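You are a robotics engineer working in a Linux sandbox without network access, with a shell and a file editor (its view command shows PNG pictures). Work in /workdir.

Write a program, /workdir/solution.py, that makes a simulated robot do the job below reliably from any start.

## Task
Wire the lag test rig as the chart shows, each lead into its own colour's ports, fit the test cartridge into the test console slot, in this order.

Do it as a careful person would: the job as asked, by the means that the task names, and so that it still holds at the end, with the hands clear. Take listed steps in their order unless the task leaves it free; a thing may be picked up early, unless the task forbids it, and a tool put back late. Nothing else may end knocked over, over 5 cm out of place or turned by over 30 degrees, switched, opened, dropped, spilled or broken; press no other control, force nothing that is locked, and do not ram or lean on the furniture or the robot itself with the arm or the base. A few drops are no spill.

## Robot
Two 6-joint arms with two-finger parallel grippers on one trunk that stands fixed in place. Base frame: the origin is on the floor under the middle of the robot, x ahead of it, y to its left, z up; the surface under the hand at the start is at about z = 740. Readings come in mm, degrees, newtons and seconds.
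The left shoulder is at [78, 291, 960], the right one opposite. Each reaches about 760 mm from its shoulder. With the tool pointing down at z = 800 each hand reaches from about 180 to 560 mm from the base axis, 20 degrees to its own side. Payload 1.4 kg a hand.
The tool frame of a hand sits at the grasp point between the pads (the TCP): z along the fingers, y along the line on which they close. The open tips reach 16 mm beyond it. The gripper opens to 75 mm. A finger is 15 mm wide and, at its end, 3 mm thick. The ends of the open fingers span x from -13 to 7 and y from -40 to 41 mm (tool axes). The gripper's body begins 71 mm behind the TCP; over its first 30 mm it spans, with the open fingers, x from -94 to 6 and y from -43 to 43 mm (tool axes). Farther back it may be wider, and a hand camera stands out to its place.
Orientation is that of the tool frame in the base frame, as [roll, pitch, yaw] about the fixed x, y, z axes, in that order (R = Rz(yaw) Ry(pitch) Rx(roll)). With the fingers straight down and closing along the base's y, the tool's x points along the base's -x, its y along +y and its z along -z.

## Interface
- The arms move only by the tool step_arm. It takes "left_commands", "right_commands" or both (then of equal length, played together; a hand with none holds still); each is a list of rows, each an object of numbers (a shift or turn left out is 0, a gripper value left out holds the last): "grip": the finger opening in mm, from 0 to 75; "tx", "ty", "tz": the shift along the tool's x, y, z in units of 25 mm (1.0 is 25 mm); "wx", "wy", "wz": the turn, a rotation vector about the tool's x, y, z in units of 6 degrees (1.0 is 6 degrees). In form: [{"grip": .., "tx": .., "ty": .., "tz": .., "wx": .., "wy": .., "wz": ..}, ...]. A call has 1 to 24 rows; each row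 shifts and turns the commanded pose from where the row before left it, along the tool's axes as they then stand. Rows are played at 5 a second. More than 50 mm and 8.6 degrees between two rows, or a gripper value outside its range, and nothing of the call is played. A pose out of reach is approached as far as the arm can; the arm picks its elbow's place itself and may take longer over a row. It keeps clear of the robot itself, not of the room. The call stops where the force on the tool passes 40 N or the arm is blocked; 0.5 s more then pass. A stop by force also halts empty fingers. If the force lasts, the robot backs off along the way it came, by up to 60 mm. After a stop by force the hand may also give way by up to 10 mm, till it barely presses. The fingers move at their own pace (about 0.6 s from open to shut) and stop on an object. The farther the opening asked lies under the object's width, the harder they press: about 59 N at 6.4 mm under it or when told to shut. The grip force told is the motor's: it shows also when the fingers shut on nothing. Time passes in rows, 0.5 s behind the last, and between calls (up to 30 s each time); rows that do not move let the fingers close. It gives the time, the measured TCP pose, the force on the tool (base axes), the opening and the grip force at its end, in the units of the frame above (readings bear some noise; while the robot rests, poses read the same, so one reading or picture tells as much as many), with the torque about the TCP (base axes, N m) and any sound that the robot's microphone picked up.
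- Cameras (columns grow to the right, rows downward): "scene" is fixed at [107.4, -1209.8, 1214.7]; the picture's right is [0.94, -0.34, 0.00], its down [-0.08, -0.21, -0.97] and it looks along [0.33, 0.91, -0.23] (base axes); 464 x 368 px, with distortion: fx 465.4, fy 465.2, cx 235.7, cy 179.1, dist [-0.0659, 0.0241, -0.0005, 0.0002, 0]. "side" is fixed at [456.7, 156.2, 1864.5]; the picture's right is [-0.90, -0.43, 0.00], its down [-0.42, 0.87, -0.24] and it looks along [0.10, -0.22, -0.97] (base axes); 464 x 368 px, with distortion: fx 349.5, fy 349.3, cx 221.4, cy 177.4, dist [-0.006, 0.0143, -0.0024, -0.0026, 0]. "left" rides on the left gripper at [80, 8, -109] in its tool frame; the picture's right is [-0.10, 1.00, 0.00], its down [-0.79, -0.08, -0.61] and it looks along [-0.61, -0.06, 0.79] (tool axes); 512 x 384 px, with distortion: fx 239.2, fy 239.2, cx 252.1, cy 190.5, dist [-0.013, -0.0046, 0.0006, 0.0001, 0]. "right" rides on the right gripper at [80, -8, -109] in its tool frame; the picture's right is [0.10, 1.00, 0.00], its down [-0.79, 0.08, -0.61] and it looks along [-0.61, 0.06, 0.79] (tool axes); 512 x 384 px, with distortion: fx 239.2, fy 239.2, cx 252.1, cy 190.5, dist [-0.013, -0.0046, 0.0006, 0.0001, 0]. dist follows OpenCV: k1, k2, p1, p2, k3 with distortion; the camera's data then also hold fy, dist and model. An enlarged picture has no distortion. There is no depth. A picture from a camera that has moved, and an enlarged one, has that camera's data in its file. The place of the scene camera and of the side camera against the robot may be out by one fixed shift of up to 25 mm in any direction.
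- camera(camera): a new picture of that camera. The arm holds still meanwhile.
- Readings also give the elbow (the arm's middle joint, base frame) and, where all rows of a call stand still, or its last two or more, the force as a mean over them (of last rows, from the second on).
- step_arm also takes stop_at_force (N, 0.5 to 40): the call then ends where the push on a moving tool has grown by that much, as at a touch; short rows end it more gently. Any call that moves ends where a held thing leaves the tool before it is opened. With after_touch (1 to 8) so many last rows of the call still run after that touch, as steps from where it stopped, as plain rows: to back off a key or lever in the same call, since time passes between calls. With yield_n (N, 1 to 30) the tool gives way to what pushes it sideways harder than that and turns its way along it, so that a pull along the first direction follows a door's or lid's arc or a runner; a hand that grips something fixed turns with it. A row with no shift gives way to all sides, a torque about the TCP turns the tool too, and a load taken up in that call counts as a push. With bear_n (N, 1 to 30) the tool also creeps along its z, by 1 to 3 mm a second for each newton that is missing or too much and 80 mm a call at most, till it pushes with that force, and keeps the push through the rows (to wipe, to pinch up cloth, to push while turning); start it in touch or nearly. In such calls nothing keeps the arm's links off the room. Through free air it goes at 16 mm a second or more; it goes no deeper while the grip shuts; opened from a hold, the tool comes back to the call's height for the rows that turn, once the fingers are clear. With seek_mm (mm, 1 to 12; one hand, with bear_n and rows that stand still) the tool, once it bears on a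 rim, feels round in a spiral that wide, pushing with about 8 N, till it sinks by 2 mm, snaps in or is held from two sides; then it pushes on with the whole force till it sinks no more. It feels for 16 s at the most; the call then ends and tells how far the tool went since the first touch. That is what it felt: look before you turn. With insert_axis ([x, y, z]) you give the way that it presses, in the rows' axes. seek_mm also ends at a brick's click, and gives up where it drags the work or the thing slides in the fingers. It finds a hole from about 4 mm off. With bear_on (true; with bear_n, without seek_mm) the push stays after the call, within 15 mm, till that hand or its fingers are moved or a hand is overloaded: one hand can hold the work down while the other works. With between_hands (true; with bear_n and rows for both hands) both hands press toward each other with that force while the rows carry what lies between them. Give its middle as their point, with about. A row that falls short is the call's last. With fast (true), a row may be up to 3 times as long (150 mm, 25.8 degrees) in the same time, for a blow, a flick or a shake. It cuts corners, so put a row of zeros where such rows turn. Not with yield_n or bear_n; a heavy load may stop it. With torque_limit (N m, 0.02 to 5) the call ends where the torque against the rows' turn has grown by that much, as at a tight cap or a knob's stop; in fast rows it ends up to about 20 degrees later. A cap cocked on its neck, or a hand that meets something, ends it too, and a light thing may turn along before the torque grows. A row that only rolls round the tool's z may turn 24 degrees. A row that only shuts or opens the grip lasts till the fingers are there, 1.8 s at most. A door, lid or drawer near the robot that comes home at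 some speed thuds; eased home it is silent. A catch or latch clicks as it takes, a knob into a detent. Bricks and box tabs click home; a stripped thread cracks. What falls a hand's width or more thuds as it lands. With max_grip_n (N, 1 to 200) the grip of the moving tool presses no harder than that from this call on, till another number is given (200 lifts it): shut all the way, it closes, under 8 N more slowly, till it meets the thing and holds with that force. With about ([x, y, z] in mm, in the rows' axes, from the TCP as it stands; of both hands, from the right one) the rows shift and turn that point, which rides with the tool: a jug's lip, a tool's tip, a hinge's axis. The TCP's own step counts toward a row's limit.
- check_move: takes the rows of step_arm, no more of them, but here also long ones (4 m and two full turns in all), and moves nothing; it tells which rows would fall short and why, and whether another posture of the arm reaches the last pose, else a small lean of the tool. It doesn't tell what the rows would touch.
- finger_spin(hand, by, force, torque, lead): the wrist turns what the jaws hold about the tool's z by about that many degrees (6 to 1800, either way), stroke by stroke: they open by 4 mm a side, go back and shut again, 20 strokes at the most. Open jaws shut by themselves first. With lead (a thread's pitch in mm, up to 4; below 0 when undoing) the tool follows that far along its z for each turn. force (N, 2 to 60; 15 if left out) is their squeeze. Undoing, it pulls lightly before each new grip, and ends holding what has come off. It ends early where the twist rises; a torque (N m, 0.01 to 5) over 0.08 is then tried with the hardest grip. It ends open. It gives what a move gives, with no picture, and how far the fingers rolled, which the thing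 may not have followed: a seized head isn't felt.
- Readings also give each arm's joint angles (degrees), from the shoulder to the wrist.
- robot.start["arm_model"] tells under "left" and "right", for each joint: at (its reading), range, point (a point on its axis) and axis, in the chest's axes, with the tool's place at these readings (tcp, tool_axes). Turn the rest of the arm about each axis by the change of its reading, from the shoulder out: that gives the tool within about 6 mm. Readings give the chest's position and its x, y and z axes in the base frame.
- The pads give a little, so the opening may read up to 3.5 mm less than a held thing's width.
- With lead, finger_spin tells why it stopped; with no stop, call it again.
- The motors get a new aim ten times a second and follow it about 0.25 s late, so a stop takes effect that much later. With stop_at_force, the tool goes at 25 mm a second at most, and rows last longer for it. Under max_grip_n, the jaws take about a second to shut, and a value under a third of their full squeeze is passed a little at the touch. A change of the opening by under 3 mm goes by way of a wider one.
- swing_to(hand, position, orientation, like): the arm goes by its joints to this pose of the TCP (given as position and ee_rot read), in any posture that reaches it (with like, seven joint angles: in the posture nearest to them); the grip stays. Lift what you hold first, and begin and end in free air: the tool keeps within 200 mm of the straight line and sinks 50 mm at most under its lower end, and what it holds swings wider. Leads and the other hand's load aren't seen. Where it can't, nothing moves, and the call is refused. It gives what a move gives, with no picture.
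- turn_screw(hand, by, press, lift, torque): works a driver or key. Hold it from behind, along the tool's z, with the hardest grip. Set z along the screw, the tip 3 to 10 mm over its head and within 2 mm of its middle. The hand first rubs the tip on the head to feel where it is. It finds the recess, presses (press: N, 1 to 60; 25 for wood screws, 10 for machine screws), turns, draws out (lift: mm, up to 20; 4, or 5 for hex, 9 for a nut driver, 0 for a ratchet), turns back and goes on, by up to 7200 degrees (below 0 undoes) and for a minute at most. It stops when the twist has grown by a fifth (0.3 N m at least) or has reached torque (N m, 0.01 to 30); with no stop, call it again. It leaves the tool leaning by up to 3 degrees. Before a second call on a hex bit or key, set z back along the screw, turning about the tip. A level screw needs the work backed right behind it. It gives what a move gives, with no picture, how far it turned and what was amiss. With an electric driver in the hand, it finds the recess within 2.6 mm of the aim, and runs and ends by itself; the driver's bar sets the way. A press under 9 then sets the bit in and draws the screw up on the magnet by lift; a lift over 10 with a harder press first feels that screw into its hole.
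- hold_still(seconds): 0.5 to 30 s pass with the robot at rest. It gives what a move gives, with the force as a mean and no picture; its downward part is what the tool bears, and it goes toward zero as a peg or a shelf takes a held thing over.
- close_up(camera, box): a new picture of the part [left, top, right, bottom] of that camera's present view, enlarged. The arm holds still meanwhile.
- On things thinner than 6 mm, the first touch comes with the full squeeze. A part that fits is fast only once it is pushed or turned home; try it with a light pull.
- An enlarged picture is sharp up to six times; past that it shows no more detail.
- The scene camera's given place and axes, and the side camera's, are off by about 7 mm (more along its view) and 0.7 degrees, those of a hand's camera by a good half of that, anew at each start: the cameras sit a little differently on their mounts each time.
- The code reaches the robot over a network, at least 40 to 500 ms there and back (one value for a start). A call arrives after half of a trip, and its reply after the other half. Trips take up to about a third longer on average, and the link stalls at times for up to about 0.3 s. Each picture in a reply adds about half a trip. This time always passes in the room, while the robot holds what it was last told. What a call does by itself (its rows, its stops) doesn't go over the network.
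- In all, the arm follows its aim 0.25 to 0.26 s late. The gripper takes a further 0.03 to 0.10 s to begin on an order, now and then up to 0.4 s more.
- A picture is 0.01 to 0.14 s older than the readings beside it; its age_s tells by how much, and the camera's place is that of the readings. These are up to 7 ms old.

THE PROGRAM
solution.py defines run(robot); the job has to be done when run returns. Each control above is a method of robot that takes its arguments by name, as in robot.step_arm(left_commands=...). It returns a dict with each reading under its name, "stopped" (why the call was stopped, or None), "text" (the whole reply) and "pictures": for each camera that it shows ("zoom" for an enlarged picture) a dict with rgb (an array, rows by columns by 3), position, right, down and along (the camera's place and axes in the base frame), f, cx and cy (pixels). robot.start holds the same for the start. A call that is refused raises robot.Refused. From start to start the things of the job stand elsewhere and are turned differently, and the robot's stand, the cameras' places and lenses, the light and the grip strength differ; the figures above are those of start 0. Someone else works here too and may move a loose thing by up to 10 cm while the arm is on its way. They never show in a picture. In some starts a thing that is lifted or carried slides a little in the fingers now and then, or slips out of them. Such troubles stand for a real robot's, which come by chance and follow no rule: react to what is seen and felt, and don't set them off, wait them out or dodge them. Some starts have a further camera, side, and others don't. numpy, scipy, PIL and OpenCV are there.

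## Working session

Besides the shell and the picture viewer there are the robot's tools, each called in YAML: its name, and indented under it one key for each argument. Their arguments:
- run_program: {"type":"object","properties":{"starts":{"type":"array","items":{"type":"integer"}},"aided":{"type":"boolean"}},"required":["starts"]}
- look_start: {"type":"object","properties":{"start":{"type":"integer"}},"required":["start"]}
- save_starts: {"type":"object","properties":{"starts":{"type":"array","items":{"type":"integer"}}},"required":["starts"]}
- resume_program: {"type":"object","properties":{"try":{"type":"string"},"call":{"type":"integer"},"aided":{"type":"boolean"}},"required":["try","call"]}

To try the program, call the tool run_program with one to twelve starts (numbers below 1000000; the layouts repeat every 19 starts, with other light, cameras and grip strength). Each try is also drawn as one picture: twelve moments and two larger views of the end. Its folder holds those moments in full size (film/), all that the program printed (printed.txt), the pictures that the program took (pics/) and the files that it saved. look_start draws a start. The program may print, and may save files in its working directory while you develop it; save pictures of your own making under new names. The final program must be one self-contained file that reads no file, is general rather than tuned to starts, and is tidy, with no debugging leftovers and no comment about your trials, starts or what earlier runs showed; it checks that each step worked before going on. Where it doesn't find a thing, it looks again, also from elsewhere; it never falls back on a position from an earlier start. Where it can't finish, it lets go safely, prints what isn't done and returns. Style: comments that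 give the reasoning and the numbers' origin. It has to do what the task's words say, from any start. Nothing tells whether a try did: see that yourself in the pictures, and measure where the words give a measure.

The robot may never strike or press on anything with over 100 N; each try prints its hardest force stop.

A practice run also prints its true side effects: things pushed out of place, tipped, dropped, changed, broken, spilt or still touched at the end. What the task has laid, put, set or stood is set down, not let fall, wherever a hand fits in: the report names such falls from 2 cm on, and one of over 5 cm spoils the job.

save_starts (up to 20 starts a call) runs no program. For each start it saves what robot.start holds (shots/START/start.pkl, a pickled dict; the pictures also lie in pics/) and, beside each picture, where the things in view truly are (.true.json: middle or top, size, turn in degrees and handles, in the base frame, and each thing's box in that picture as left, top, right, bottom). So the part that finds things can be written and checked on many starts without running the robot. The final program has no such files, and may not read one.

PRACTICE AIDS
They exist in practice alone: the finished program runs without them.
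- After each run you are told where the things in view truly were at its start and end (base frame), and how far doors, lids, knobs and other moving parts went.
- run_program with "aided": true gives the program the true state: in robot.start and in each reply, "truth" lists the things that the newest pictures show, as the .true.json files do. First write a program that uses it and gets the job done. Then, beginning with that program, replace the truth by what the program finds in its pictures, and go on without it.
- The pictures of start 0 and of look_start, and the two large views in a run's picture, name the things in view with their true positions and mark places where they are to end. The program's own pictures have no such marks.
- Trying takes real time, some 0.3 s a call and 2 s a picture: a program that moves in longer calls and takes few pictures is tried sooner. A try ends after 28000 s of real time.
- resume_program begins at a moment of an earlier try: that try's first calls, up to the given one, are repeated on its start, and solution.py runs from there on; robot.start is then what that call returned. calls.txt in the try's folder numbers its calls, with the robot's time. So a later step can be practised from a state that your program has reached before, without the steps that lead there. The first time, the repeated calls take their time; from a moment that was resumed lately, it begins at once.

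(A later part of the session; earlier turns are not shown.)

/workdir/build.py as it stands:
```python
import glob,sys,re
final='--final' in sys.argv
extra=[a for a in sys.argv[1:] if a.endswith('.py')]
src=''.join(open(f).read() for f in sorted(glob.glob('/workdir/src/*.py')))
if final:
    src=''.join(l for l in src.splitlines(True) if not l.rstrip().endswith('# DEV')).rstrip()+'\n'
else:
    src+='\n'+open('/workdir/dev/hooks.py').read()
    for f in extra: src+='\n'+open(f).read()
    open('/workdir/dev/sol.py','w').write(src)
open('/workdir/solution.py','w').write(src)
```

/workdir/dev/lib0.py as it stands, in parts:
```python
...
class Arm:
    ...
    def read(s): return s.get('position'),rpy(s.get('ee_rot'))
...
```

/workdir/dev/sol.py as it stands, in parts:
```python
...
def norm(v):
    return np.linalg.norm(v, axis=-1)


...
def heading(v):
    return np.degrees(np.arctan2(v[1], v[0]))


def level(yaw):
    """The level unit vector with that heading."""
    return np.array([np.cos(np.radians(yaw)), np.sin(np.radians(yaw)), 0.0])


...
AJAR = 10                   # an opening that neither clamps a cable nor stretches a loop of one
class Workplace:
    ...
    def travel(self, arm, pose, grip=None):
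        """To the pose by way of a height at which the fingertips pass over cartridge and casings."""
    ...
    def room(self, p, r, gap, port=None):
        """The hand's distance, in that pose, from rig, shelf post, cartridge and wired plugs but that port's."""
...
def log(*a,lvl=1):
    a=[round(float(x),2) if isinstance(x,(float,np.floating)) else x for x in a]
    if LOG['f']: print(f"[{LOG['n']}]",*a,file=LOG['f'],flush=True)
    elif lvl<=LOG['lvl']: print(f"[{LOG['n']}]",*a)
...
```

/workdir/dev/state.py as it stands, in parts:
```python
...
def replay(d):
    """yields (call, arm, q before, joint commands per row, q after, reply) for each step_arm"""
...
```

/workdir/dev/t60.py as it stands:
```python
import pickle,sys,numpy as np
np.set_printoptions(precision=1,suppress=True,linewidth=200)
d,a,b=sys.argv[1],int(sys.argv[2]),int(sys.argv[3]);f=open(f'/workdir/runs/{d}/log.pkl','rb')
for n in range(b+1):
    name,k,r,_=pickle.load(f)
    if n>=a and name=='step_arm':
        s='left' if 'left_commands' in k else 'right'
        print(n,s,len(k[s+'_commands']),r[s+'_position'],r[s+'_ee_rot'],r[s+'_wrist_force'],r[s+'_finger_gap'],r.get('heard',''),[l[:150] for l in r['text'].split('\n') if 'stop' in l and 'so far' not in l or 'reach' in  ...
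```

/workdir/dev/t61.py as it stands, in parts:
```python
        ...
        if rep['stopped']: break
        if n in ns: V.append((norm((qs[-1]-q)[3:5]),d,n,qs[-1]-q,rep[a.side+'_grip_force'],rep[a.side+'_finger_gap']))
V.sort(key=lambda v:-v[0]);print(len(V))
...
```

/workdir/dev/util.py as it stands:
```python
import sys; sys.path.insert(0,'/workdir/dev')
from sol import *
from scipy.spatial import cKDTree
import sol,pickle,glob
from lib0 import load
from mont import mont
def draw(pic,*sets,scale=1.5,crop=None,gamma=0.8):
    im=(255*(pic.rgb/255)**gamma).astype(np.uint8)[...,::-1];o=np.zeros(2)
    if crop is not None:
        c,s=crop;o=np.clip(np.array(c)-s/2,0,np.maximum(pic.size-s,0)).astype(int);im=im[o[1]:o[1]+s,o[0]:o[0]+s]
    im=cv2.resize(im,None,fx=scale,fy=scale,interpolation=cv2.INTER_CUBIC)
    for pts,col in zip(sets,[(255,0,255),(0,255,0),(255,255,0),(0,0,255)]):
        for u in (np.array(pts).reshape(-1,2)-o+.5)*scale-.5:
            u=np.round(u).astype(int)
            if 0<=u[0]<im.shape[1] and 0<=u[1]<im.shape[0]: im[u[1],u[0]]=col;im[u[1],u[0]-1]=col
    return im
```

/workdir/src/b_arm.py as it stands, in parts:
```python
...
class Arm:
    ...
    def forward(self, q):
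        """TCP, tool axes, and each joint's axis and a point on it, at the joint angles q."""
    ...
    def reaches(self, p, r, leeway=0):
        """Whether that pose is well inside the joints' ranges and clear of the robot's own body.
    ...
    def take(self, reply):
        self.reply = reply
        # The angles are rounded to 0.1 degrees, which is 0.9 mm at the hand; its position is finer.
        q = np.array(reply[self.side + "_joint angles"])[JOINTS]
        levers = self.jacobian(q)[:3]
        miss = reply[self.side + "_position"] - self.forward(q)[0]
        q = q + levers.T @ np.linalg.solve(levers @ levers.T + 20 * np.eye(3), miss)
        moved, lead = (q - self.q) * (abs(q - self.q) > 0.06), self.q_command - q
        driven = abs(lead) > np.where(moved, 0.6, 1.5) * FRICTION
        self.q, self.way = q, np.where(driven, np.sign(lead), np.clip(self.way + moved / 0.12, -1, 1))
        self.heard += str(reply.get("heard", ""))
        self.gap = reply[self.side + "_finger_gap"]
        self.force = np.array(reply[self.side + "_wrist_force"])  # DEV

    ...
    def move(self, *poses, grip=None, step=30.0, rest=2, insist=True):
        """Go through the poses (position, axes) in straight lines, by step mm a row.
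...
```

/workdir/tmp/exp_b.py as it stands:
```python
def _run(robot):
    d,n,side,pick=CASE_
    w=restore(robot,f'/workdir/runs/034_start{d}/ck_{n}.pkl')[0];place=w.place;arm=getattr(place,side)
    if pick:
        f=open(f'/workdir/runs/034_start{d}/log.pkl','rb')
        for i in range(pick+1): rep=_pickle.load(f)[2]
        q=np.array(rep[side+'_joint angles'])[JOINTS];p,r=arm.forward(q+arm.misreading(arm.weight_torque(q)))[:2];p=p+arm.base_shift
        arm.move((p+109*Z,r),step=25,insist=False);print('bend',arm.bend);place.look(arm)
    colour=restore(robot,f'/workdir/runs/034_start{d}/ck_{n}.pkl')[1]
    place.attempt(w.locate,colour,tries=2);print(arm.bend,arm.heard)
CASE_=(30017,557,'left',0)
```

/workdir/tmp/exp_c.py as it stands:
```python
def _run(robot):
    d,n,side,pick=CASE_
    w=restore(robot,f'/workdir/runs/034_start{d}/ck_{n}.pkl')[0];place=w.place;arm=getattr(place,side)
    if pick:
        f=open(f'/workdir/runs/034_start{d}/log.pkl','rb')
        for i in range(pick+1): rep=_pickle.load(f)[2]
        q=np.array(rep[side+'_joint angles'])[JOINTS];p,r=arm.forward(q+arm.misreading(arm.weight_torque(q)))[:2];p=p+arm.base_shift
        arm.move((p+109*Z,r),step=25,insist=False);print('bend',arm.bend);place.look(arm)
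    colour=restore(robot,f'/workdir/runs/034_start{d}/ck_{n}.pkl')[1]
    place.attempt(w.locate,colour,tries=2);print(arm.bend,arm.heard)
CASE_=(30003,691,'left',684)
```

View /workdir/tmp/a.png

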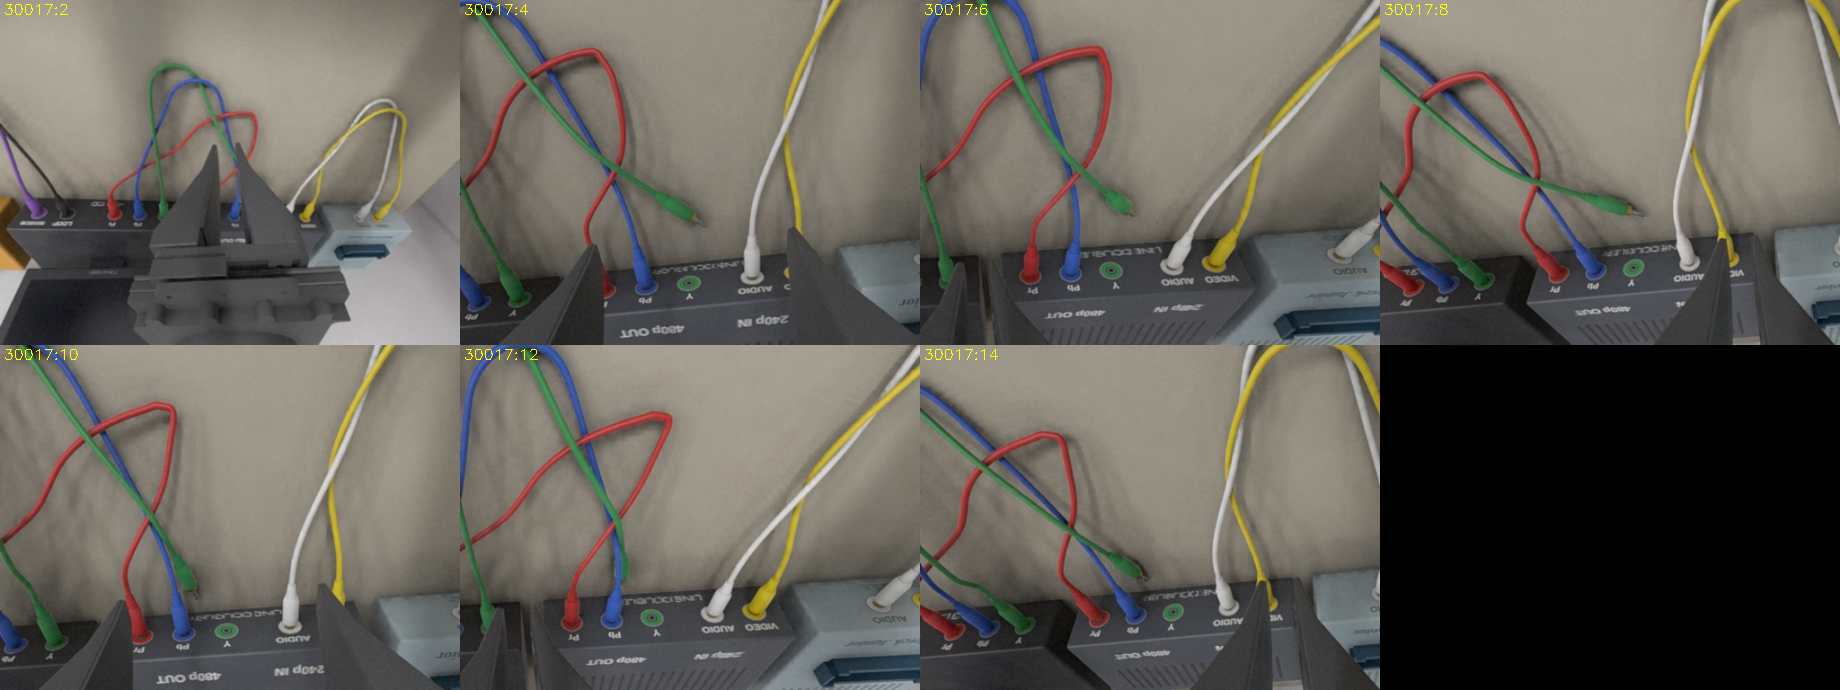

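```bash
cd /workdir && python3 - <<'E'
import sys;sys.path.insert(0,'dev');from ed import sub
sub('m_job',("            if arm.reaches(*pose) and self.room(*pose, 75) > 10:","                return tilt"),'''            if self.open_to(arm, *pose):
                opening = 75 if abs(aside) < 50 else AJAR
                self.travel(arm, pose, opening)
                if arm.bend > FREE_BEND:
                    self.give_way(arm, *pose)
                    self.travel(arm, pose, opening)
''','''    def face(self, arm''','''    def open_to(self, arm, p, r):
        return arm.reaches(p, r) and self.room(p, r, 75) > 10

    def give_way(self, arm, p, r):
        """Follow the pull of a lead on the fingers: it clings to the pads as long as it pulls sideways."""
        pull = level(heading(arm.forward(arm.q)[0] - arm.command[0]))
        way = max(way for way in range(0, 91, 15) if self.open_to(arm, p + way * pull, r))
        log("HELD BACK", arm.bend, way * pull)  # DEV
        arm.move((p + way * pull, r), grip=AJAR, step=20, rest=3)
        arm.in_step = arm.bend < FREE_BEND      # if the bend stays, it is the command that has strayed

    def face(self, arm''','''nor stretches a loop of one
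''','''nor stretches a loop of one
FREE_BEND = 3.6             # degrees; friction alone keeps the wrist up to 2.8 from its command
''')
E
python3 build.py tmp/exp_b.py
```

```text
(no output)
```

resume_program:
  try: "034_start30017"
  call: 557

```text
start 30017: the program ran to its end; ended at 927 s after 8 calls; force stops 0; side effects: none; picture: runs/037_start30017/film.png
truly, at the start (base frame, mm): yellow lead middle [341.0, 240.0, 743.0]; yellow plug middle [450.0, 276.0, 746.0], turned -83.0 degrees; yellow plug middle [455.0, 230.0, 746.0], turned -83.0 degrees; white lead middle [307.0, 316.0, 743.0]; white plug middle [414.0, 356.0, 746.0], turned -81.0 degrees; white plug middle [421.0, 310.0, 746.0], turned -81.0 degrees; green lead middle [256.0, 15.0, 743.0]; green plug middle [358.0, 67.0, 746.0], turned -74.0 degrees; green plug middle [371.0, 20.0, 746.0], turned -76.0 degrees; blue lead middle [330.0, 167.0, 743.0]; blue plug middle [443.0, 183.0, 746.0], turned -93.0 degrees; blue plug middle [441.0, 137.0, 746.0], turned -93.0 degrees; red lead middle [346.0, 71.0, 743.0]; red plug middle [459.0, 55.0, 746.0], turned -110.0 degrees; red plug middle [444.0, 12.0, 746.0], turned -110.0 degrees; black lead middle [281.0, -234.0, 743.0]
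truly, at the end (base frame, mm): yellow lead middle [392.0, 305.0, 760.0]; yellow plug middle [498.0, 388.0, 770.0], turned -90.0 degrees; yellow plug middle [498.0, 253.0, 770.0], turned -90.0 degrees; white lead middle [391.0, 289.0, 756.0]; white plug middle [498.0, 352.0, 770.0], turned -91.0 degrees; white plug middle [498.0, 219.0, 770.0], turned -90.0 degrees; green lead middle [373.0, 66.0, 757.0]; green plug middle [449.0, 167.0, 748.0], turned -57.0 degrees; green plug middle [498.0, 31.0, 770.0], turned -90.0 degrees; blue lead middle [391.0, 68.0, 758.0]; blue plug middle [498.0, 135.0, 770.0], turned -90.0 degrees; blue plug middle [498.0, -3.0, 770.0], turned -90.0 degrees; red lead middle [409.0, 76.0, 760.0]; red plug middle [497.0, 101.0, 770.0], turned -90.0 degrees; red plug middle [498.0, -37.0, 770.0], turned -91.0 degrees; black lead middle [390.0, -168.0, 757.0]
0.6725001922032361 snapthud
```

```bash
cd /workdir && python3 build.py tmp/exp_c.py
```

```text
(no output)
```

resume_program:
  try: "034_start30003"
  call: 691

```text
start 30003: the program ran to its end; ended at 1046 s after 8 calls; force stops 0; side effects: none; picture: runs/038_start30003/film.png
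truly, at the start (base frame, mm): yellow lead middle [367.0, 194.0, 743.0]; yellow plug middle [479.0, 217.0, 746.0], turned -90.0 degrees; yellow plug middle [479.0, 171.0, 746.0], turned -90.0 degrees; white lead middle [403.0, 440.0, 738.0]; white plug middle [508.0, 393.0, 746.0], turned -126.0 degrees; white plug middle [480.0, 356.0, 746.0], turned -127.0 degrees; green lead middle [329.0, 43.0, 743.0]; green plug middle [443.0, 33.0, 746.0], turned -106.0 degrees; green plug middle [430.0, -11.0, 746.0], turned -106.0 degrees; blue lead middle [305.0, 133.0, 743.0]; blue plug middle [419.0, 130.0, 746.0], turned -103.0 degrees; blue plug middle [409.0, 85.0, 746.0], turned -103.0 degrees; red lead middle [357.0, -122.0, 744.0]; red plug middle [454.0, -65.0, 746.0], turned -71.0 degrees; red plug middle [469.0, -108.0, 746.0], turned -71.0 degrees; black lead middle [411.0, -368.0, 743.0]
truly, at the end (base frame, mm): yellow lead middle [443.0, 259.0, 756.0]; yellow plug middle [548.0, 338.0, 770.0], turned -90.0 degrees; yellow plug middle [547.0, 203.0, 770.0], turned -90.0 degrees; white lead middle [440.0, 241.0, 756.0]; white plug middle [548.0, 302.0, 769.0], turned -91.0 degrees; white plug middle [548.0, 169.0, 770.0], turned -90.0 degrees; green lead middle [443.0, 35.0, 756.0]; green plug middle [548.0, 118.0, 770.0], turned -89.0 degrees; green plug middle [548.0, -19.0, 770.0], turned -90.0 degrees; blue lead middle [411.0, 84.0, 751.0]; blue plug middle [548.0, 85.0, 770.0], turned -90.0 degrees; blue plug middle [444.0, -31.0, 747.0], turned -141.0 degrees; red lead middle [469.0, -55.0, 767.0]; red plug middle [548.0, 50.0, 770.0], turned 91.0 degrees; red plug middle [548.0, -87.0, 770.0], turned 90.0 degrees; black lead middle [440.0, -198.0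, 753.0]
bend 0.9970399211299666
0.6768245803086416 snap
```

```bash
cd /workdir && cp final_v1.py solution.py; python3 dev/t60.py 037_start30017 1 8 | cut -c1-200; grep HELD runs/037*/log.txt runs/038*/log.txt;  python3 dev/t60.py 038_start30003 1 8 | cut -c1-200
```

```text
1 left 8 [405.5, 174.1, 886.2] [178.2, 1.3, -179.7] [-4.7, 0.1, -4.3] 74.9  []
2 left 7 [450.6, 126.9, 898.5] [179.3, -0.2, -178.9] [-11.5, 6.1, -2.5] 9.0 thud []
3 left 6 [413.8, 169.3, 896.8] [-179.9, 3.2, -179.6] [7.1, -3.6, 0.7] 74.9  []
5 left 8 [367.0, 63.8, 884.6] [-179.1, 18.4, -178.7] [5.1, -5.8, -0.2] 10.1  []
7 left 10 [366.4, 273.2, 888.4] [179.3, 18.3, 179.9] [6.6, -0.6, 1.3] 10.1  []
runs/037_start30017/log.txt:[1] HELD BACK 4.85 [ 55.41 -50.55   0.  ]
1 left 16 [390.9, -1.3, 878.0] [-173.9, 1.9, 119.3] [-6.5, 5.0, -0.3] 11.9  []
3 left 15 [390.6, -4.4, 891.1] [178.4, 1.7, 177.8] [8.4, -7.3, -0.7] 74.8  []
5 left 8 [359.4, -97.0, 888.5] [177.1, 20.4, 177.1] [-7.7, 11.0, -2.7] 9.7  []
7 left 10 [358.1, 104.9, 879.7] [177.0, 19.0, 177.3] [4.3, -3.8, 0.1] 9.7  []
```

```bash
cd /workdir && cat > dev/t62.py <<'E'
from state import *
import re,sys
for D in sorted(sum((glob.glob(f'/workdir/runs/{r}_start*') for r in sys.argv[1:]),[])):
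    d=D.split('/')[-1];t=open(D+'/log.txt').read();tags={}
    for n,w in re.findall(r'\[(\d+)\] +(\w+)',t): tags.setdefault(int(n),[]).append(w)
    sq=False;out=[]
    for n,a,q0,qs,q,rep in replay(d):
        if rep['stopped']: break
        sq=rep[a.side+'_grip_force']>15;b=norm((qs[-1]-q)[3:5]);still=len(qs)>2 and norm(qs[-1]-qs[-3])<.01;z=rep[a.side+'_position'][2]
        tg=set(tags.get(n,[]));F=norm(np.array(rep[a.side+'_wrist_force']))
        if tg&{'push','feel','press','pull','pressed'}: continue
        last=[w for k in range(n-6,n+1) for w in tags.get(k,[]) if w not in('SOUND','nudge')][-1:]
        if b>(4 if still and not sq else 7 if not sq else 9) or F>22 or 'thud' in str(rep.get('heard')): out.append(f"{n}{'S' if sq else ''}:{last[0] if last else ''} b{b:.0f} F{F:.0f} z{z:.0f} {rep.get('heard','')}")
    print(d,' | '.join(out),flush=True)
E
cd dev && time python3 t62.py 027 028 032 034
```

```text
027_start113 
027_start64 
027_start66 
027_start67 
027_start68 
027_start70 
027_start71 
027_start72 
027_start79 
027_start81 
027_start88 
027_start92 
028_start1000 
028_start1003 
028_start1004 
028_start1005 
028_start1006 
028_start1007 
028_start1008 
028_start1009 
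028_start1010 
028_start1011 
028_start1012 
028_start1013 
032_start1014 
032_start1015 
032_start1019 
032_start1023 
032_start1024 
032_start1025 102S:lift b0 F4 z823 thud
032_start1027 
032_start1028 
032_start1029 
032_start1031 
032_start1032 509S:lift b9 F11 z812 
032_start1047 
034_start20021 716:CKPT b8 F9 z885 
034_start30001 
034_start30003 690:lay b5 F9 z757  | 692:CKPT b12 F12 z880 
034_start30004 
034_start30007 
034_start30008 
034_start30009 
034_start30013 
034_start30015 
034_start30017 556:lay b5 F7 z756  | 558:CKPT b5 F7 z886  | 560:CKPT b5 F11 z880 
034_start30018 
034_start30019 
real	1m29.220s
user	1m24.685s
sys	0m2.738s
```

```bash
cd /workdir && for d in runs/034_*; do echo "$(basename $d) $(grep -E ' slot ' $d/log.txt | sed -E 's/.* slot (\[[^]]*\]) ([0-9.]+) (\[[^]]*\]).*/\2 \3/' | tr '\n' ' ' | tr -s ' ')"; done | cut -c1-200; python3 build.py --final && python3 dev/lint.py | tail -1; python3 build.py; python3 -c "print(40014%19)"
```

```text
034_start20021 0.82 [ 7.35 3.02 12.44] 0.91 [ 1.22 -0.03 -9.61] 
034_start30001 0.72 [ 3.47 -1.7 12.99] 0.92 [ 1.03 0.36 -8.34] 
034_start30003 0.71 [ 2.81 1.57 10.82] 0.88 [ 1.72 5.5 -3.14] 0.6 [ 6.64 4.92 -3.08] 0.83 [ 7.86 1.41 12.97] 0.86 [ 1.36 0.36 -9.82] 
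034_start30004 0.92 [ 9.66 3.88 14.18] 0.95 [ 1.08 -0.84 -12.69] 
034_start30007 0.78 [ 2.15 2.77 14.51] 0.9 [ 1.11 -1.46 -11.55] 
034_start30008 0.86 [ 2.46 3.12 10.79] 0.94 [ 1.3 -1.36 -12.79] 
034_start30009 0.86 [ 5.52 3.07 12.25] 0.9 [ 0.9 -0.04 -8.1 ] 
034_start30013 0.76 [ 6.24 3.47 13.8 ] 0.81 [ -0.12 -1.16 -11.12] 
034_start30015 0.9 [ 1.31 4.91 11.63] 0.91 [ 0.85 -0.38 -9.01] 
034_start30017 0.8 [ 5.7 1.01 13.08] 0.82 [ 0.31 0.77 -15.49] 
034_start30018 0.85 [ 4.85 4.38 12.47] 0.8 [ 0.11 0.9 -14.19] 
034_start30019 0.69 [ 5.24 -1.74 13.84] 0.72 [ 0.93 1.37 -5.48] 0.74 [ 0.54 0.68 -8.48] 
2214 lines; over 120: []
0
```

run_program:
  starts: [40015,40016,40018,40019,40021,40023,40024,40025,40027,40029,40030,40032]

```text
start 40015: the program ran to its end; ended at 1202 s after 665 calls; force stops 0; side effects: none; picture: runs/039_start40015/film.png
truly, at the start (base frame, mm): yellow lead middle [363.0, 225.0, 743.0]; yellow plug middle [478.0, 224.0, 746.0], turned -102.0 degrees; yellow plug middle [468.0, 179.0, 746.0], turned -102.0 degrees; white lead middle [385.0, 330.0, 743.0]; white plug middle [482.0, 387.0, 746.0], turned -70.0 degrees; white plug middle [498.0, 344.0, 746.0], turned -70.0 degrees; green lead middle [308.0, 5.0, 745.0]; green plug middle [421.0, 25.0, 746.0], turned -84.0 degrees; green plug middle [418.0, -16.0, 746.0], turned -95.0 degrees; blue lead middle [390.0, 22.0, 744.0]; blue plug middle [488.0, 79.0, 746.0], turned -72.0 degrees; blue plug middle [505.0, 36.0, 746.0], turned -73.0 degrees; red lead middle [272.0, -57.0, 743.0]; red plug middle [384.0, -74.0, 746.0], turned -107.0 degrees; red plug middle [371.0, -115.0, 746.0], turned -110.0 degrees; black lead middle [252.0, -216.0, 743.0]
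truly, at the end (base frame, mm): yellow lead middle [441.0, 268.0, 756.0]; yellow plug middle [548.0, 338.0, 770.0], turned -90.0 degrees; yellow plug middle [548.0, 203.0, 770.0], turned -89.0 degrees; white lead middle [443.0, 251.0, 754.0]; white plug middle [548.0, 302.0, 770.0], turned -90.0 degrees; white plug middle [547.0, 169.0, 770.0], turned -91.0 degrees; green lead middle [441.0, 51.0, 757.0]; green plug middle [548.0, 119.0, 770.0], turned -90.0 degrees; green plug middle [548.0, -19.0, 770.0], turned -90.0 degrees; blue lead middle [440.0, 12.0, 755.0]; blue plug middle [547.0, 85.0, 770.0], turned -90.0 degrees; blue plug middle [548.0, -53.0, 770.0], turned -90.0 degrees; red lead middle [441.0, -15.0, 758.0]; red plug middle [548.0, 51.0, 770.0], turned -90.0 degrees; red plug middle [548.0, -87.0, 770.0], turned -90.0 degrees; black lead middle [439.0, -202.0, 757.0]
All leads are wired and the cartridge is fitted.

start 40016: the program ran to its end; ended at 1134 s after 752 calls; force stops 0; side effects: none; picture: runs/039_start40016/film.png
truly, at the start (base frame, mm): yellow lead middle [367.0, 194.0, 743.0]; yellow plug middle [479.0, 217.0, 746.0], turned -90.0 degrees; yellow plug middle [479.0, 171.0, 746.0], turned -90.0 degrees; white lead middle [403.0, 440.0, 738.0]; white plug middle [508.0, 393.0, 746.0], turned -126.0 degrees; white plug middle [480.0, 356.0, 746.0], turned -127.0 degrees; green lead middle [329.0, 43.0, 743.0]; green plug middle [443.0, 33.0, 746.0], turned -106.0 degrees; green plug middle [430.0, -11.0, 746.0], turned -106.0 degrees; blue lead middle [305.0, 133.0, 743.0]; blue plug middle [419.0, 130.0, 746.0], turned -103.0 degrees; blue plug middle [409.0, 85.0, 746.0], turned -103.0 degrees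; red lead middle [357.0, -122.0, 744.0]; red plug middle [454.0, -65.0, 746.0], turned -71.0 degrees; red plug middle [469.0, -108.0, 746.0], turned -71.0 degrees; black lead middle [411.0, -368.0, 743.0]
truly, at the end (base frame, mm): yellow lead middle [443.0, 259.0, 756.0]; yellow plug middle [548.0, 338.0, 770.0], turned -90.0 degrees; yellow plug middle [547.0, 203.0, 770.0], turned -90.0 degrees; white lead middle [440.0, 241.0, 756.0]; white plug middle [548.0, 302.0, 770.0], turned -90.0 degrees; white plug middle [548.0, 169.0, 770.0], turned -90.0 degrees; green lead middle [442.0, 41.0, 755.0]; green plug middle [548.0, 119.0, 770.0], turned -89.0 degrees; green plug middle [548.0, -19.0, 770.0], turned -90.0 degrees; blue lead middle [443.0, 29.0, 759.0]; blue plug middle [548.0, 85.0, 770.0], turned -90.0 degrees; blue plug middle [548.0, -53.0, 770.0], turned -90.0 degrees; red lead middle [469.0, -54.0, 765.0]; red plug middle [548.0, 50.0, 770.0], turned 91.0 degrees; red plug middle [548.0, -87.0, 770.0], turned 90.0 degrees; black lead middle [440.0, -202.0, 754.0]
All leads are wired and the cartridge is fitted.

start 40018: the program ran to its end; ended at 1219 s after 699 calls; force stops 0; side effects: none; picture: runs/039_start40018/film.png
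truly, at the start (base frame, mm): yellow lead middle [345.0, 174.0, 743.0]; yellow plug middle [454.0, 208.0, 746.0], turned -85.0 degrees; yellow plug middle [458.0, 162.0, 746.0], turned -85.0 degrees; white lead middle [364.0, 293.0, 743.0]; white plug middle [480.0, 304.0, 746.0], turned -102.0 degrees; white plug middle [471.0, 259.0, 746.0], turned -102.0 degrees; green lead middle [355.0, -45.0, 744.0]; green plug middle [465.0, 8.0, 746.0], turned -69.0 degrees; green plug middle [463.0, -45.0, 746.0], turned -75.0 degrees; blue lead middle [367.0, 60.0, 743.0]; blue plug middle [464.0, 120.0, 746.0], turned -69.0 degrees; blue plug middle [480.0, 77.0, 746.0], turned -69.0 degrees; red lead middle [303.0, -114.0, 743.0]; red plug middle [396.0, -47.0, 746.0], turned -71.0 degrees; red plug middle [419.0, -99.0, 746.0], turned -69.0 degrees; black lead middle [403.0, -374.0, 743.0]
truly, at the end (base frame, mm): yellow lead middle [441.0, 263.0, 757.0]; yellow plug middle [547.0, 338.0, 770.0], turned -90.0 degrees; yellow plug middle [547.0, 203.0, 770.0], turned -89.0 degrees; white lead middle [441.0, 244.0, 755.0]; white plug middle [548.0, 302.0, 770.0], turned -90.0 degrees; white plug middle [548.0, 169.0, 770.0], turned -90.0 degrees; green lead middle [441.0, 43.0, 757.0]; green plug middle [548.0, 119.0, 770.0], turned -90.0 degrees; green plug middle [548.0, -19.0, 770.0], turned -90.0 degrees; blue lead middle [442.0, 27.0, 755.0]; blue plug middle [548.0, 85.0, 770.0], turned -90.0 degrees; blue plug middle [548.0, -53.0, 770.0], turned -90.0 degrees; red lead middle [441.0, -15.0, 756.0]; red plug middle [548.0, 51.0, 770.0], turned -90.0 degrees; red plug middle [548.0, -87.0, 770.0], turned -89.0 degrees; black lead middle [440.0, -197.0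, 755.0]
All leads are wired and the cartridge is fitted.

start 40019: the program ran to its end; ended at 1129 s after 669 calls; force stops 0; side effects: none; picture: runs/039_start40019/film.png
truly, at the start (base frame, mm): yellow lead middle [334.0, 267.0, 743.0]; yellow plug middle [448.0, 274.0, 746.0], turned -98.0 degrees; yellow plug middle [441.0, 228.0, 746.0], turned -98.0 degrees; white lead middle [371.0, 330.0, 745.0]; white plug middle [440.0, 425.0, 746.0], turned -65.0 degrees; white plug middle [459.0, 383.0, 746.0], turned -65.0 degrees; green lead middle [331.0, 36.0, 744.0]; green plug middle [430.0, 83.0, 746.0], turned -79.0 degrees; green plug middle [448.0, 45.0, 746.0], turned -77.0 degrees; blue lead middle [324.0, 176.0, 743.0]; blue plug middle [439.0, 172.0, 746.0], turned -104.0 degrees; blue plug middle [428.0, 127.0, 746.0], turned -104.0 degrees; red lead middle [350.0, 22.0, 745.0]; red plug middle [460.0, -10.0, 746.0], turned -115.0 degrees; red plug middle [442.0, -46.0, 746.0], turned -118.0 degrees; black lead middle [350.0, -284.0, 743.0]
truly, at the end (base frame, mm): yellow lead middle [401.0, 295.0, 759.0]; yellow plug middle [498.0, 388.0, 770.0], turned -89.0 degrees; yellow plug middle [498.0, 253.0, 770.0], turned -88.0 degrees; white lead middle [392.0, 274.0, 753.0]; white plug middle [497.0, 219.0, 770.0], turned -91.0 degrees; green lead middle [392.0, 90.0, 755.0]; green plug middle [497.0, 169.0, 770.0], turned -89.0 degrees; green plug middle [498.0, 31.0, 770.0], turned -90.0 degrees; blue lead middle [391.0, 76.0, 757.0]; blue plug middle [497.0, 135.0, 770.0], turned -90.0 degrees; blue plug middle [498.0, -3.0, 770.0], turned -91.0 degrees; red lead middle [392.0, 23.0, 756.0]; red plug middle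 [498.0, 101.0, 770.0], turned -89.0 degrees; red plug middle [498.0, -37.0, 770.0], turned -90.0 degrees; black lead middle [391.0, -170.0, 755.0]; black plug middle [497.0, -99.0, 770.0], turned -89.0 degrees
All leads are wired and the cartridge is fitted.

start 40021: the program ran to its end; ended at 1287 s after 779 calls; force stops 0; side effects: none; picture: runs/039_start40021/film.png
truly, at the start (base frame, mm): yellow lead middle [333.0, 233.0, 744.0]; yellow plug middle [442.0, 244.0, 746.0], turned -89.0 degrees; yellow plug middle [447.0, 226.0, 746.0], turned -85.0 degrees; white lead middle [331.0, 292.0, 744.0]; white plug middle [431.0, 357.0, 746.0], turned -67.0 degrees; white plug middle [437.0, 313.0, 746.0], turned -65.0 degrees; green lead middle [296.0, 11.0, 743.0]; green plug middle [399.0, 61.0, 746.0], turned -76.0 degrees; green plug middle [411.0, 17.0, 746.0], turned -76.0 degrees; blue lead middle [383.0, 126.0, 743.0]; blue plug middle [492.0, 161.0, 746.0], turned -84.0 degrees; blue plug middle [497.0, 115.0, 746.0], turned -84.0 degrees; red lead middle [385.0, -84.0, 743.0]; red plug middle [480.0, -19.0, 746.0], turned -67.0 degrees; red plug middle [498.0, -61.0, 746.0], turned -67.0 degrees; black lead middle [335.0, -323.0, 743.0]
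truly, at the end (base frame, mm): yellow lead middle [442.0, 317.0, 755.0]; yellow plug middle [548.0, 388.0, 770.0], turned -90.0 degrees; yellow plug middle [548.0, 253.0, 770.0], turned -90.0 degrees; white lead middle [454.0, 293.0, 760.0]; white plug middle [548.0, 352.0, 770.0], turned 89.0 degrees; white plug middle [548.0, 219.0, 770.0], turned 90.0 degrees; green lead middle [441.0, 95.0, 756.0]; green plug middle [548.0, 169.0, 770.0], turned -90.0 degrees; green plug middle [548.0, 31.0, 770.0], turned -91.0 degrees; blue lead middle [442.0, 78.0, 755.0]; blue plug middle [548.0, 135.0, 770.0], turned -90.0 degrees; blue plug middle [548.0, -3.0, 770.0], turned -91.0 degrees; red lead middle [441.0, 33.0, 757.0]; red plug middle [548.0, 101.0, 770.0], turned -90.0 degrees; red plug middle [548.0, -37.0, 770.0], turned -89.0 degrees; black lead middle [439.0, -154.0, 757.0]
next_plug: another lead has come up with the plug
next_plug: another lead has come up with the plug
All leads are wired and the cartridge is fitted.

start 40023: the program ran to its end; ended at 1195 s after 755 calls; force stops 0; side effects: none; picture: runs/039_start40023/film.png
truly, at the start (base frame, mm): yellow lead middle [347.0, 239.0, 743.0]; yellow plug middle [456.0, 204.0, 746.0], turned -120.0 degrees; yellow plug middle [433.0, 164.0, 746.0], turned -120.0 degrees; white lead middle [395.0, 294.0, 743.0]; white plug middle [509.0, 299.0, 746.0], turned -99.0 degrees; white plug middle [502.0, 253.0, 746.0], turned -99.0 degrees; green lead middle [325.0, -26.0, 744.0]; green plug middle [429.0, 28.0, 746.0], turned -71.0 degrees; green plug middle [435.0, -15.0, 746.0], turned -75.0 degrees; blue lead middle [393.0, 135.0, 743.0]; blue plug middle [507.0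, 136.0, 746.0], turned -101.0 degrees; blue plug middle [498.0, 91.0, 746.0], turned -101.0 degrees; red lead middle [388.0, -63.0, 743.0]; red plug middle [503.0, -59.0, 746.0], turned -95.0 degrees; red plug middle [495.0, -104.0, 746.0], turned -101.0 degrees; black lead middle [302.0, -328.0, 743.0]
truly, at the end (base frame, mm): yellow lead middle [441.0, 261.0, 758.0]; yellow plug middle [548.0, 338.0, 770.0], turned -90.0 degrees; yellow plug middle [548.0, 203.0, 770.0], turned -90.0 degrees; white lead middle [441.0, 244.0, 756.0]; white plug middle [548.0, 302.0, 769.0], turned -90.0 degrees; white plug middle [548.0, 169.0, 770.0], turned -90.0 degrees; green lead middle [441.0, 52.0, 756.0]; green plug middle [548.0, 119.0, 770.0], turned -90.0 degrees; green plug middle [548.0, -19.0, 770.0], turned -91.0 degrees; blue lead middle [440.0, 15.0, 758.0]; blue plug middle [548.0, 85.0, 770.0], turned -89.0 degrees; blue plug middle [548.0, -53.0, 770.0], turned -90.0 degrees; red lead middle [441.0, -18.0, 756.0]; red plug middle [548.0, 51.0, 770.0], turned -90.0 degrees; red plug middle [548.0, -87.0, 770.0], turned -90.0 degrees; black lead middle [439.0, -209.0, 756.0]
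next_plug: left arm: stopped in row 5 (left hand): the arm was blocked; the commanded pose is now the measured one
next_plug: another lead has come up with the plug
All leads are wired and the cartridge is fitted.

start 40024: the program ran to its end; ended at 914 s after 618 calls; force stops 0; side effects: none; picture: runs/039_start40024/film.png
truly, at the start (base frame, mm): yellow lead middle [392.0, 116.0, 743.0]; yellow plug middle [495.0, 166.0, 746.0], turned -76.0 degrees; yellow plug middle [507.0, 121.0, 746.0], turned -76.0 degrees; white lead middle [373.0, 225.0, 743.0]; white plug middle [484.0, 253.0, 746.0], turned -88.0 degrees; white plug middle [486.0, 207.0, 746.0], turned -88.0 degrees; green lead middle [332.0, -35.0, 743.0]; green plug middle [444.0, -9.0, 746.0], turned -88.0 degrees; green plug middle [445.0, -55.0, 746.0], turned -88.0 degrees; blue lead middle [274.0, 151.0, 743.0]; blue plug middle [386.0, 177.0, 746.0], turned -88.0 degrees; blue plug middle [387.0, 130.0, 746.0], turned -90.0 degrees; red lead middle [359.0, -168.0, 743.0]; red plug middle [467.0, -129.0, 746.0], turned -82.0 degrees; red plug middle [474.0, -174.0, 746.0], turned -82.0 degrees; black lead middle [395.0, -426.0, 743.0]
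truly, at the end (base frame, mm): yellow lead middle [441.0, 209.0, 758.0]; yellow plug middle [548.0, 288.0, 770.0], turned -90.0 degrees; yellow plug middle [548.0, 153.0, 770.0], turned -89.0 degrees; white lead middle [441.0, 192.0, 756.0]; white plug middle [547.0, 252.0, 770.0], turned -91.0 degrees; white plug middle [548.0, 119.0, 770.0], turned -90.0 degrees; green lead middle [441.0, -2.0, 756.0]; green plug middle [548.0, 69.0, 770.0], turned -90.0 degrees; green plug middle [548.0, -69.0, 770.0], turned -89.0 degrees; blue lead middle [442.0, -40.0, 758.0]; blue plug middle [548.0, 35.0, 770.0], turned -89.0 degrees; blue plug middle [548.0, -103.0, 770.0], turned -90.0 degrees; red lead middle [441.0, -67.0, 756.0]; red plug middle [548.0, 1.0, 770.0], turned -89.0 degrees; red plug middle [548.0, -137.0, 770.0], turned -90.0 degrees; black lead middle [439.0, -257.0, 756.0]
All leads are wired and the cartridge is fitted.

start 40025: the program ran to its end; ended at 1048 s after 675 calls; force stops 0; side effects: none; picture: runs/039_start40025/film.png
truly, at the start (base frame, mm): yellow lead middle [315.0, 249.0, 743.0]; yellow plug middle [426.0, 278.0, 746.0], turned -87.0 degrees; yellow plug middle [429.0, 232.0, 746.0], turned -87.0 degrees; white lead middle [400.0, 300.0, 743.0]; white plug middle [496.0, 306.0, 746.0], turned -74.0 degrees; white plug middle [508.0, 261.0, 746.0], turned -74.0 degrees; green lead middle [274.0, 85.0, 743.0]; green plug middle [388.0, 90.0, 746.0], turned -99.0 degrees; green plug middle [381.0, 44.0, 746.0], turned -99.0 degrees; blue lead middle [344.0, 152.0, 743.0]; blue plug middle [457.0, 175.0, 746.0], turned -90.0 degrees; blue plug middle [456.0, 129.0, 746.0], turned -90.0 degrees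; red lead middle [383.0, -97.0, 743.0]; red plug middle [477.0, -32.0, 746.0], turned -67.0 degrees; red plug middle [495.0, -74.0, 746.0], turned -67.0 degrees; black lead middle [359.0, -290.0, 743.0]
truly, at the end (base frame, mm): yellow lead middle [441.0, 324.0, 756.0]; yellow plug middle [548.0, 388.0, 770.0], turned -90.0 degrees; yellow plug middle [548.0, 253.0, 770.0], turned -90.0 degrees; white lead middle [450.0, 310.0, 756.0]; white plug middle [548.0, 352.0, 770.0], turned -90.0 degrees; white plug middle [548.0, 219.0, 770.0], turned -90.0 degrees; green lead middle [442.0, 90.0, 755.0]; green plug middle [548.0, 169.0, 770.0], turned -89.0 degrees; green plug middle [548.0, 31.0, 770.0], turned -90.0 degrees; blue lead middle [441.0, 75.0, 757.0]; blue plug middle [548.0, 135.0, 770.0], turned -89.0 degrees; blue plug middle [548.0, -3.0, 770.0], turned -90.0 degrees; red lead middle [441.0, 24.0, 755.0]; red plug middle [547.0, 101.0, 770.0], turned -89.0 degrees; red plug middle [548.0, -37.0, 770.0], turned -90.0 degrees; black lead middle [439.0, -157.0, 755.0]
next_plug: the green plug no longer shows where it lay
All leads are wired and the cartridge is fitted.

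start 40027: the program ran to its end; ended at 1262 s after 738 calls; force stops 1, the hardest at 40 N; side effects: none; picture: runs/039_start40027/film.png
truly, at the start (base frame, mm): yellow lead middle [378.0, 179.0, 745.0]; yellow plug middle [466.0, 258.0, 746.0], turned -60.0 degrees; yellow plug middle [490.0, 202.0, 746.0], turned -63.0 degrees; white lead middle [327.0, 363.0, 743.0]; white plug middle [441.0, 353.0, 746.0], turned -107.0 degrees; white plug middle [428.0, 309.0, 746.0], turned -107.0 degrees; green lead middle [348.0, 22.0, 743.0]; green plug middle [455.0, 63.0, 746.0], turned -80.0 degrees; green plug middle [462.0, 18.0, 746.0], turned -80.0 degrees; blue lead middle [403.0, 188.0, 745.0]; blue plug middle [514.0, 165.0, 747.0], turned 88.0 degrees; blue plug middle [466.0, 106.0, 746.0], turned 27.0 degrees; red lead middle [364.0, -105.0, 748.0]; red plug middle [454.0, -35.0, 746.0], turned -67.0 degrees; red plug middle [472.0, -77.0, 746.0], turned -67.0 degrees; black lead middle [372.0, -327.0, 743.0]
truly, at the end (base frame, mm): yellow lead middle [441.0, 318.0, 756.0]; yellow plug middle [548.0, 388.0, 770.0], turned -89.0 degrees; yellow plug middle [548.0, 253.0, 770.0], turned -90.0 degrees; white lead middle [440.0, 286.0, 756.0]; white plug middle [548.0, 352.0, 770.0], turned -90.0 degrees; white plug middle [547.0, 219.0, 770.0], turned -90.0 degrees; green lead middle [441.0, 95.0, 759.0]; green plug middle [548.0, 169.0, 770.0], turned -89.0 degrees; green plug middle [548.0, 31.0, 770.0], turned -90.0 degrees; blue lead middle [458.0, 92.0, 766.0]; blue plug middle [548.0, 135.0, 770.0], turned -94.0 degrees; blue plug middle [548.0, -3.0, 770.0], turned 89.0 degrees; red lead middle [441.0, 25.0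, 761.0]; red plug middle [548.0, 101.0, 770.0], turned -89.0 degrees; red plug middle [548.0, -37.0, 770.0], turned -90.0 degrees; black lead middle [441.0, -168.0, 754.0]
next_plug: another lead has come up with the plug
next_plug: left arm: stopped in row 2 (left hand): the force on the tool passed its limit at 40 N (the readings are from after the stop); the commanded pose is now the measured one
All leads are wired and the cartridge is fitted.

start 40029: the program ran to its end; ended at 949 s after 617 calls; force stops 1, the hardest at 40 N; side effects: none; picture: runs/039_start40029/film.png
truly, at the start (base frame, mm): yellow lead middle [364.0, 214.0, 743.0]; yellow plug middle [473.0, 250.0, 746.0], turned -83.0 degrees; yellow plug middle [478.0, 204.0, 746.0], turned -83.0 degrees; white lead middle [385.0, 340.0, 743.0]; white plug middle [498.0, 355.0, 746.0], turned -94.0 degrees; white plug middle [495.0, 309.0, 746.0], turned -94.0 degrees; green lead middle [315.0, 45.0, 744.0]; green plug middle [421.0, 89.0, 746.0], turned -85.0 degrees; green plug middle [431.0, 33.0, 746.0], turned -80.0 degrees; blue lead middle [373.0, 145.0, 743.0]; blue plug middle [484.0, 172.0, 746.0], turned -88.0 degrees; blue plug middle [485.0, 126.0, 746.0], turned -88.0 degrees; red lead middle [395.0, 79.0, 743.0]; red plug middle [511.0, 79.0, 746.0], turned -104.0 degrees; red plug middle [498.0, 35.0, 746.0], turned -97.0 degrees; black lead middle [242.0, -293.0, 742.0]
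truly, at the end (base frame, mm): yellow lead middle [442.0, 309.0, 757.0]; yellow plug middle [548.0, 388.0, 770.0], turned -89.0 degrees; yellow plug middle [548.0, 253.0, 770.0], turned -90.0 degrees; white lead middle [440.0, 292.0, 756.0]; white plug middle [547.0, 352.0, 770.0], turned -91.0 degrees; white plug middle [547.0, 219.0, 770.0], turned -91.0 degrees; green lead middle [442.0, 88.0, 756.0]; green plug middle [548.0, 169.0, 770.0], turned -90.0 degrees; green plug middle [548.0, 31.0, 770.0], turned -89.0 degrees; blue lead middle [441.0, 73.0, 757.0]; blue plug middle [548.0, 135.0, 770.0], turned -90.0 degrees; blue plug middle [548.0, -3.0, 770.0], turned -90.0 degrees; red lead middle [441.0, 33.0, 756.0]; red plug middle [548.0, 101.0, 770.0], turned -90.0 degrees; red plug middle [548.0, -37.0, 770.0], turned -90.0 degrees; black lead middle [439.0, -153.0, 757.0]
next_plug: right arm: stopped in row 1 (right hand): the force on the tool passed its limit at 40 N (the readings are from after the stop); the commanded pose is now the measured one
All leads are wired and the cartridge is fitted.

start 40030: the program ran to its end; ended at 1156 s after 667 calls; force stops 0; side effects: none; picture: runs/039_start40030/film.png
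truly, at the start (base frame, mm): yellow lead middle [341.0, 240.0, 743.0]; yellow plug middle [450.0, 276.0, 746.0], turned -83.0 degrees; yellow plug middle [455.0, 230.0, 746.0], turned -83.0 degrees; white lead middle [307.0, 316.0, 743.0]; white plug middle [414.0, 356.0, 746.0], turned -81.0 degrees; white plug middle [421.0, 310.0, 746.0], turned -81.0 degrees; green lead middle [256.0, 15.0, 743.0]; green plug middle [358.0, 67.0, 746.0], turned -74.0 degrees; green plug middle [371.0, 20.0, 746.0], turned -76.0 degrees; blue lead middle [330.0, 167.0, 743.0]; blue plug middle [443.0, 183.0, 746.0], turned -93.0 degrees; blue plug middle [441.0, 137.0, 746.0], turned -93.0 degrees; red lead middle [346.0, 71.0, 743.0]; red plug middle [459.0, 55.0, 746.0], turned -110.0 degrees; red plug middle [444.0, 12.0, 746.0], turned -110.0 degrees; black lead middle [281.0, -234.0, 743.0]
truly, at the end (base frame, mm): yellow lead middle [391.0, 309.0, 757.0]; yellow plug middle [498.0, 388.0, 770.0], turned -90.0 degrees; yellow plug middle [497.0, 253.0, 770.0], turned -89.0 degrees; white lead middle [391.0, 291.0, 756.0]; white plug middle [498.0, 352.0, 770.0], turned -90.0 degrees; white plug middle [498.0, 219.0, 770.0], turned -90.0 degrees; green lead middle [392.0, 89.0, 756.0]; green plug middle [498.0, 169.0, 770.0], turned -90.0 degrees; green plug middle [498.0, 31.0, 770.0], turned -89.0 degrees; blue lead middle [392.0, 76.0, 755.0]; blue plug middle [498.0, 135.0, 770.0], turned -90.0 degrees; blue plug middle [498.0, -3.0, 770.0], turned -91.0 degrees; red lead middle [391.0, 37.0, 756.0]; red plug middle [498.0, 101.0, 770.0], turned -90.0 degrees; red plug middle [498.0, -37.0, 770.0], turned -90.0 degrees; black lead middle [390.0, -166.0, 758.0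]
next_plug: the fingers have shut beside the green lead, or on more than it
fit: the cartridge lands sooner than it should
All leads are wired and the cartridge is fitted.

start 40032: the program ran to its end; ended at 1040 s after 693 calls; force stops 0; side effects: none; picture: runs/039_start40032/film.png
truly, at the start (base frame, mm): yellow lead middle [394.0, 154.0, 743.0]; yellow plug middle [500.0, 197.0, 746.0], turned -79.0 degrees; yellow plug middle [508.0, 152.0, 746.0], turned -79.0 degrees; white lead middle [383.0, 333.0, 743.0]; white plug middle [500.0, 323.0, 746.0], turned -124.0 degrees; white plug middle [474.0, 286.0, 746.0], turned -124.0 degrees; green lead middle [357.0, -3.0, 744.0]; green plug middle [466.0, 8.0, 746.0], turned -97.0 degrees; green plug middle [472.0, -34.0, 746.0], turned -96.0 degrees; blue lead middle [361.0, 52.0, 744.0]; blue plug middle [474.0, 100.0, 746.0], turned -75.0 degrees; blue plug middle [463.0, 62.0, 746.0], turned -66.0 degrees; red lead middle [314.0, -128.0, 743.0]; red plug middle [415.0, -75.0, 746.0], turned -74.0 degrees; red plug middle [428.0, -119.0, 746.0], turned -74.0 degrees; black lead middle [387.0, -323.0, 743.0]
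truly, at the end (base frame, mm): yellow lead middle [453.0, 263.0, 759.0]; yellow plug middle [548.0, 203.0, 770.0], turned -89.0 degrees; yellow plug middle [548.0, 338.0, 770.0], turned -90.0 degrees; white lead middle [442.0, 222.0, 757.0]; white plug middle [548.0, 302.0, 770.0], turned -90.0 degrees; white plug middle [548.0, 169.0, 770.0], turned -90.0 degrees; green lead middle [441.0, 52.0, 755.0]; green plug middle [548.0, 119.0, 770.0], turned -90.0 degrees; green plug middle [548.0, -19.0, 770.0], turned -89.0 degrees; blue lead middle [441.0, 14.0, 756.0]; blue plug middle [548.0, 85.0, 770.0], turned -90.0 degrees; blue plug middle [548.0, -53.0, 770.0], turned -90.0 degrees; red lead middle [441.0, -18.0, 757.0]; red plug middle [548.0, 51.0, 770.0], turned -90.0 degrees; red plug middle [548.0, -87.0, 770.0], turned -90.0 degrees; black lead middle [439.0, -207.0, 755.0]
All leads are wired and the cartridge is fitted.
```

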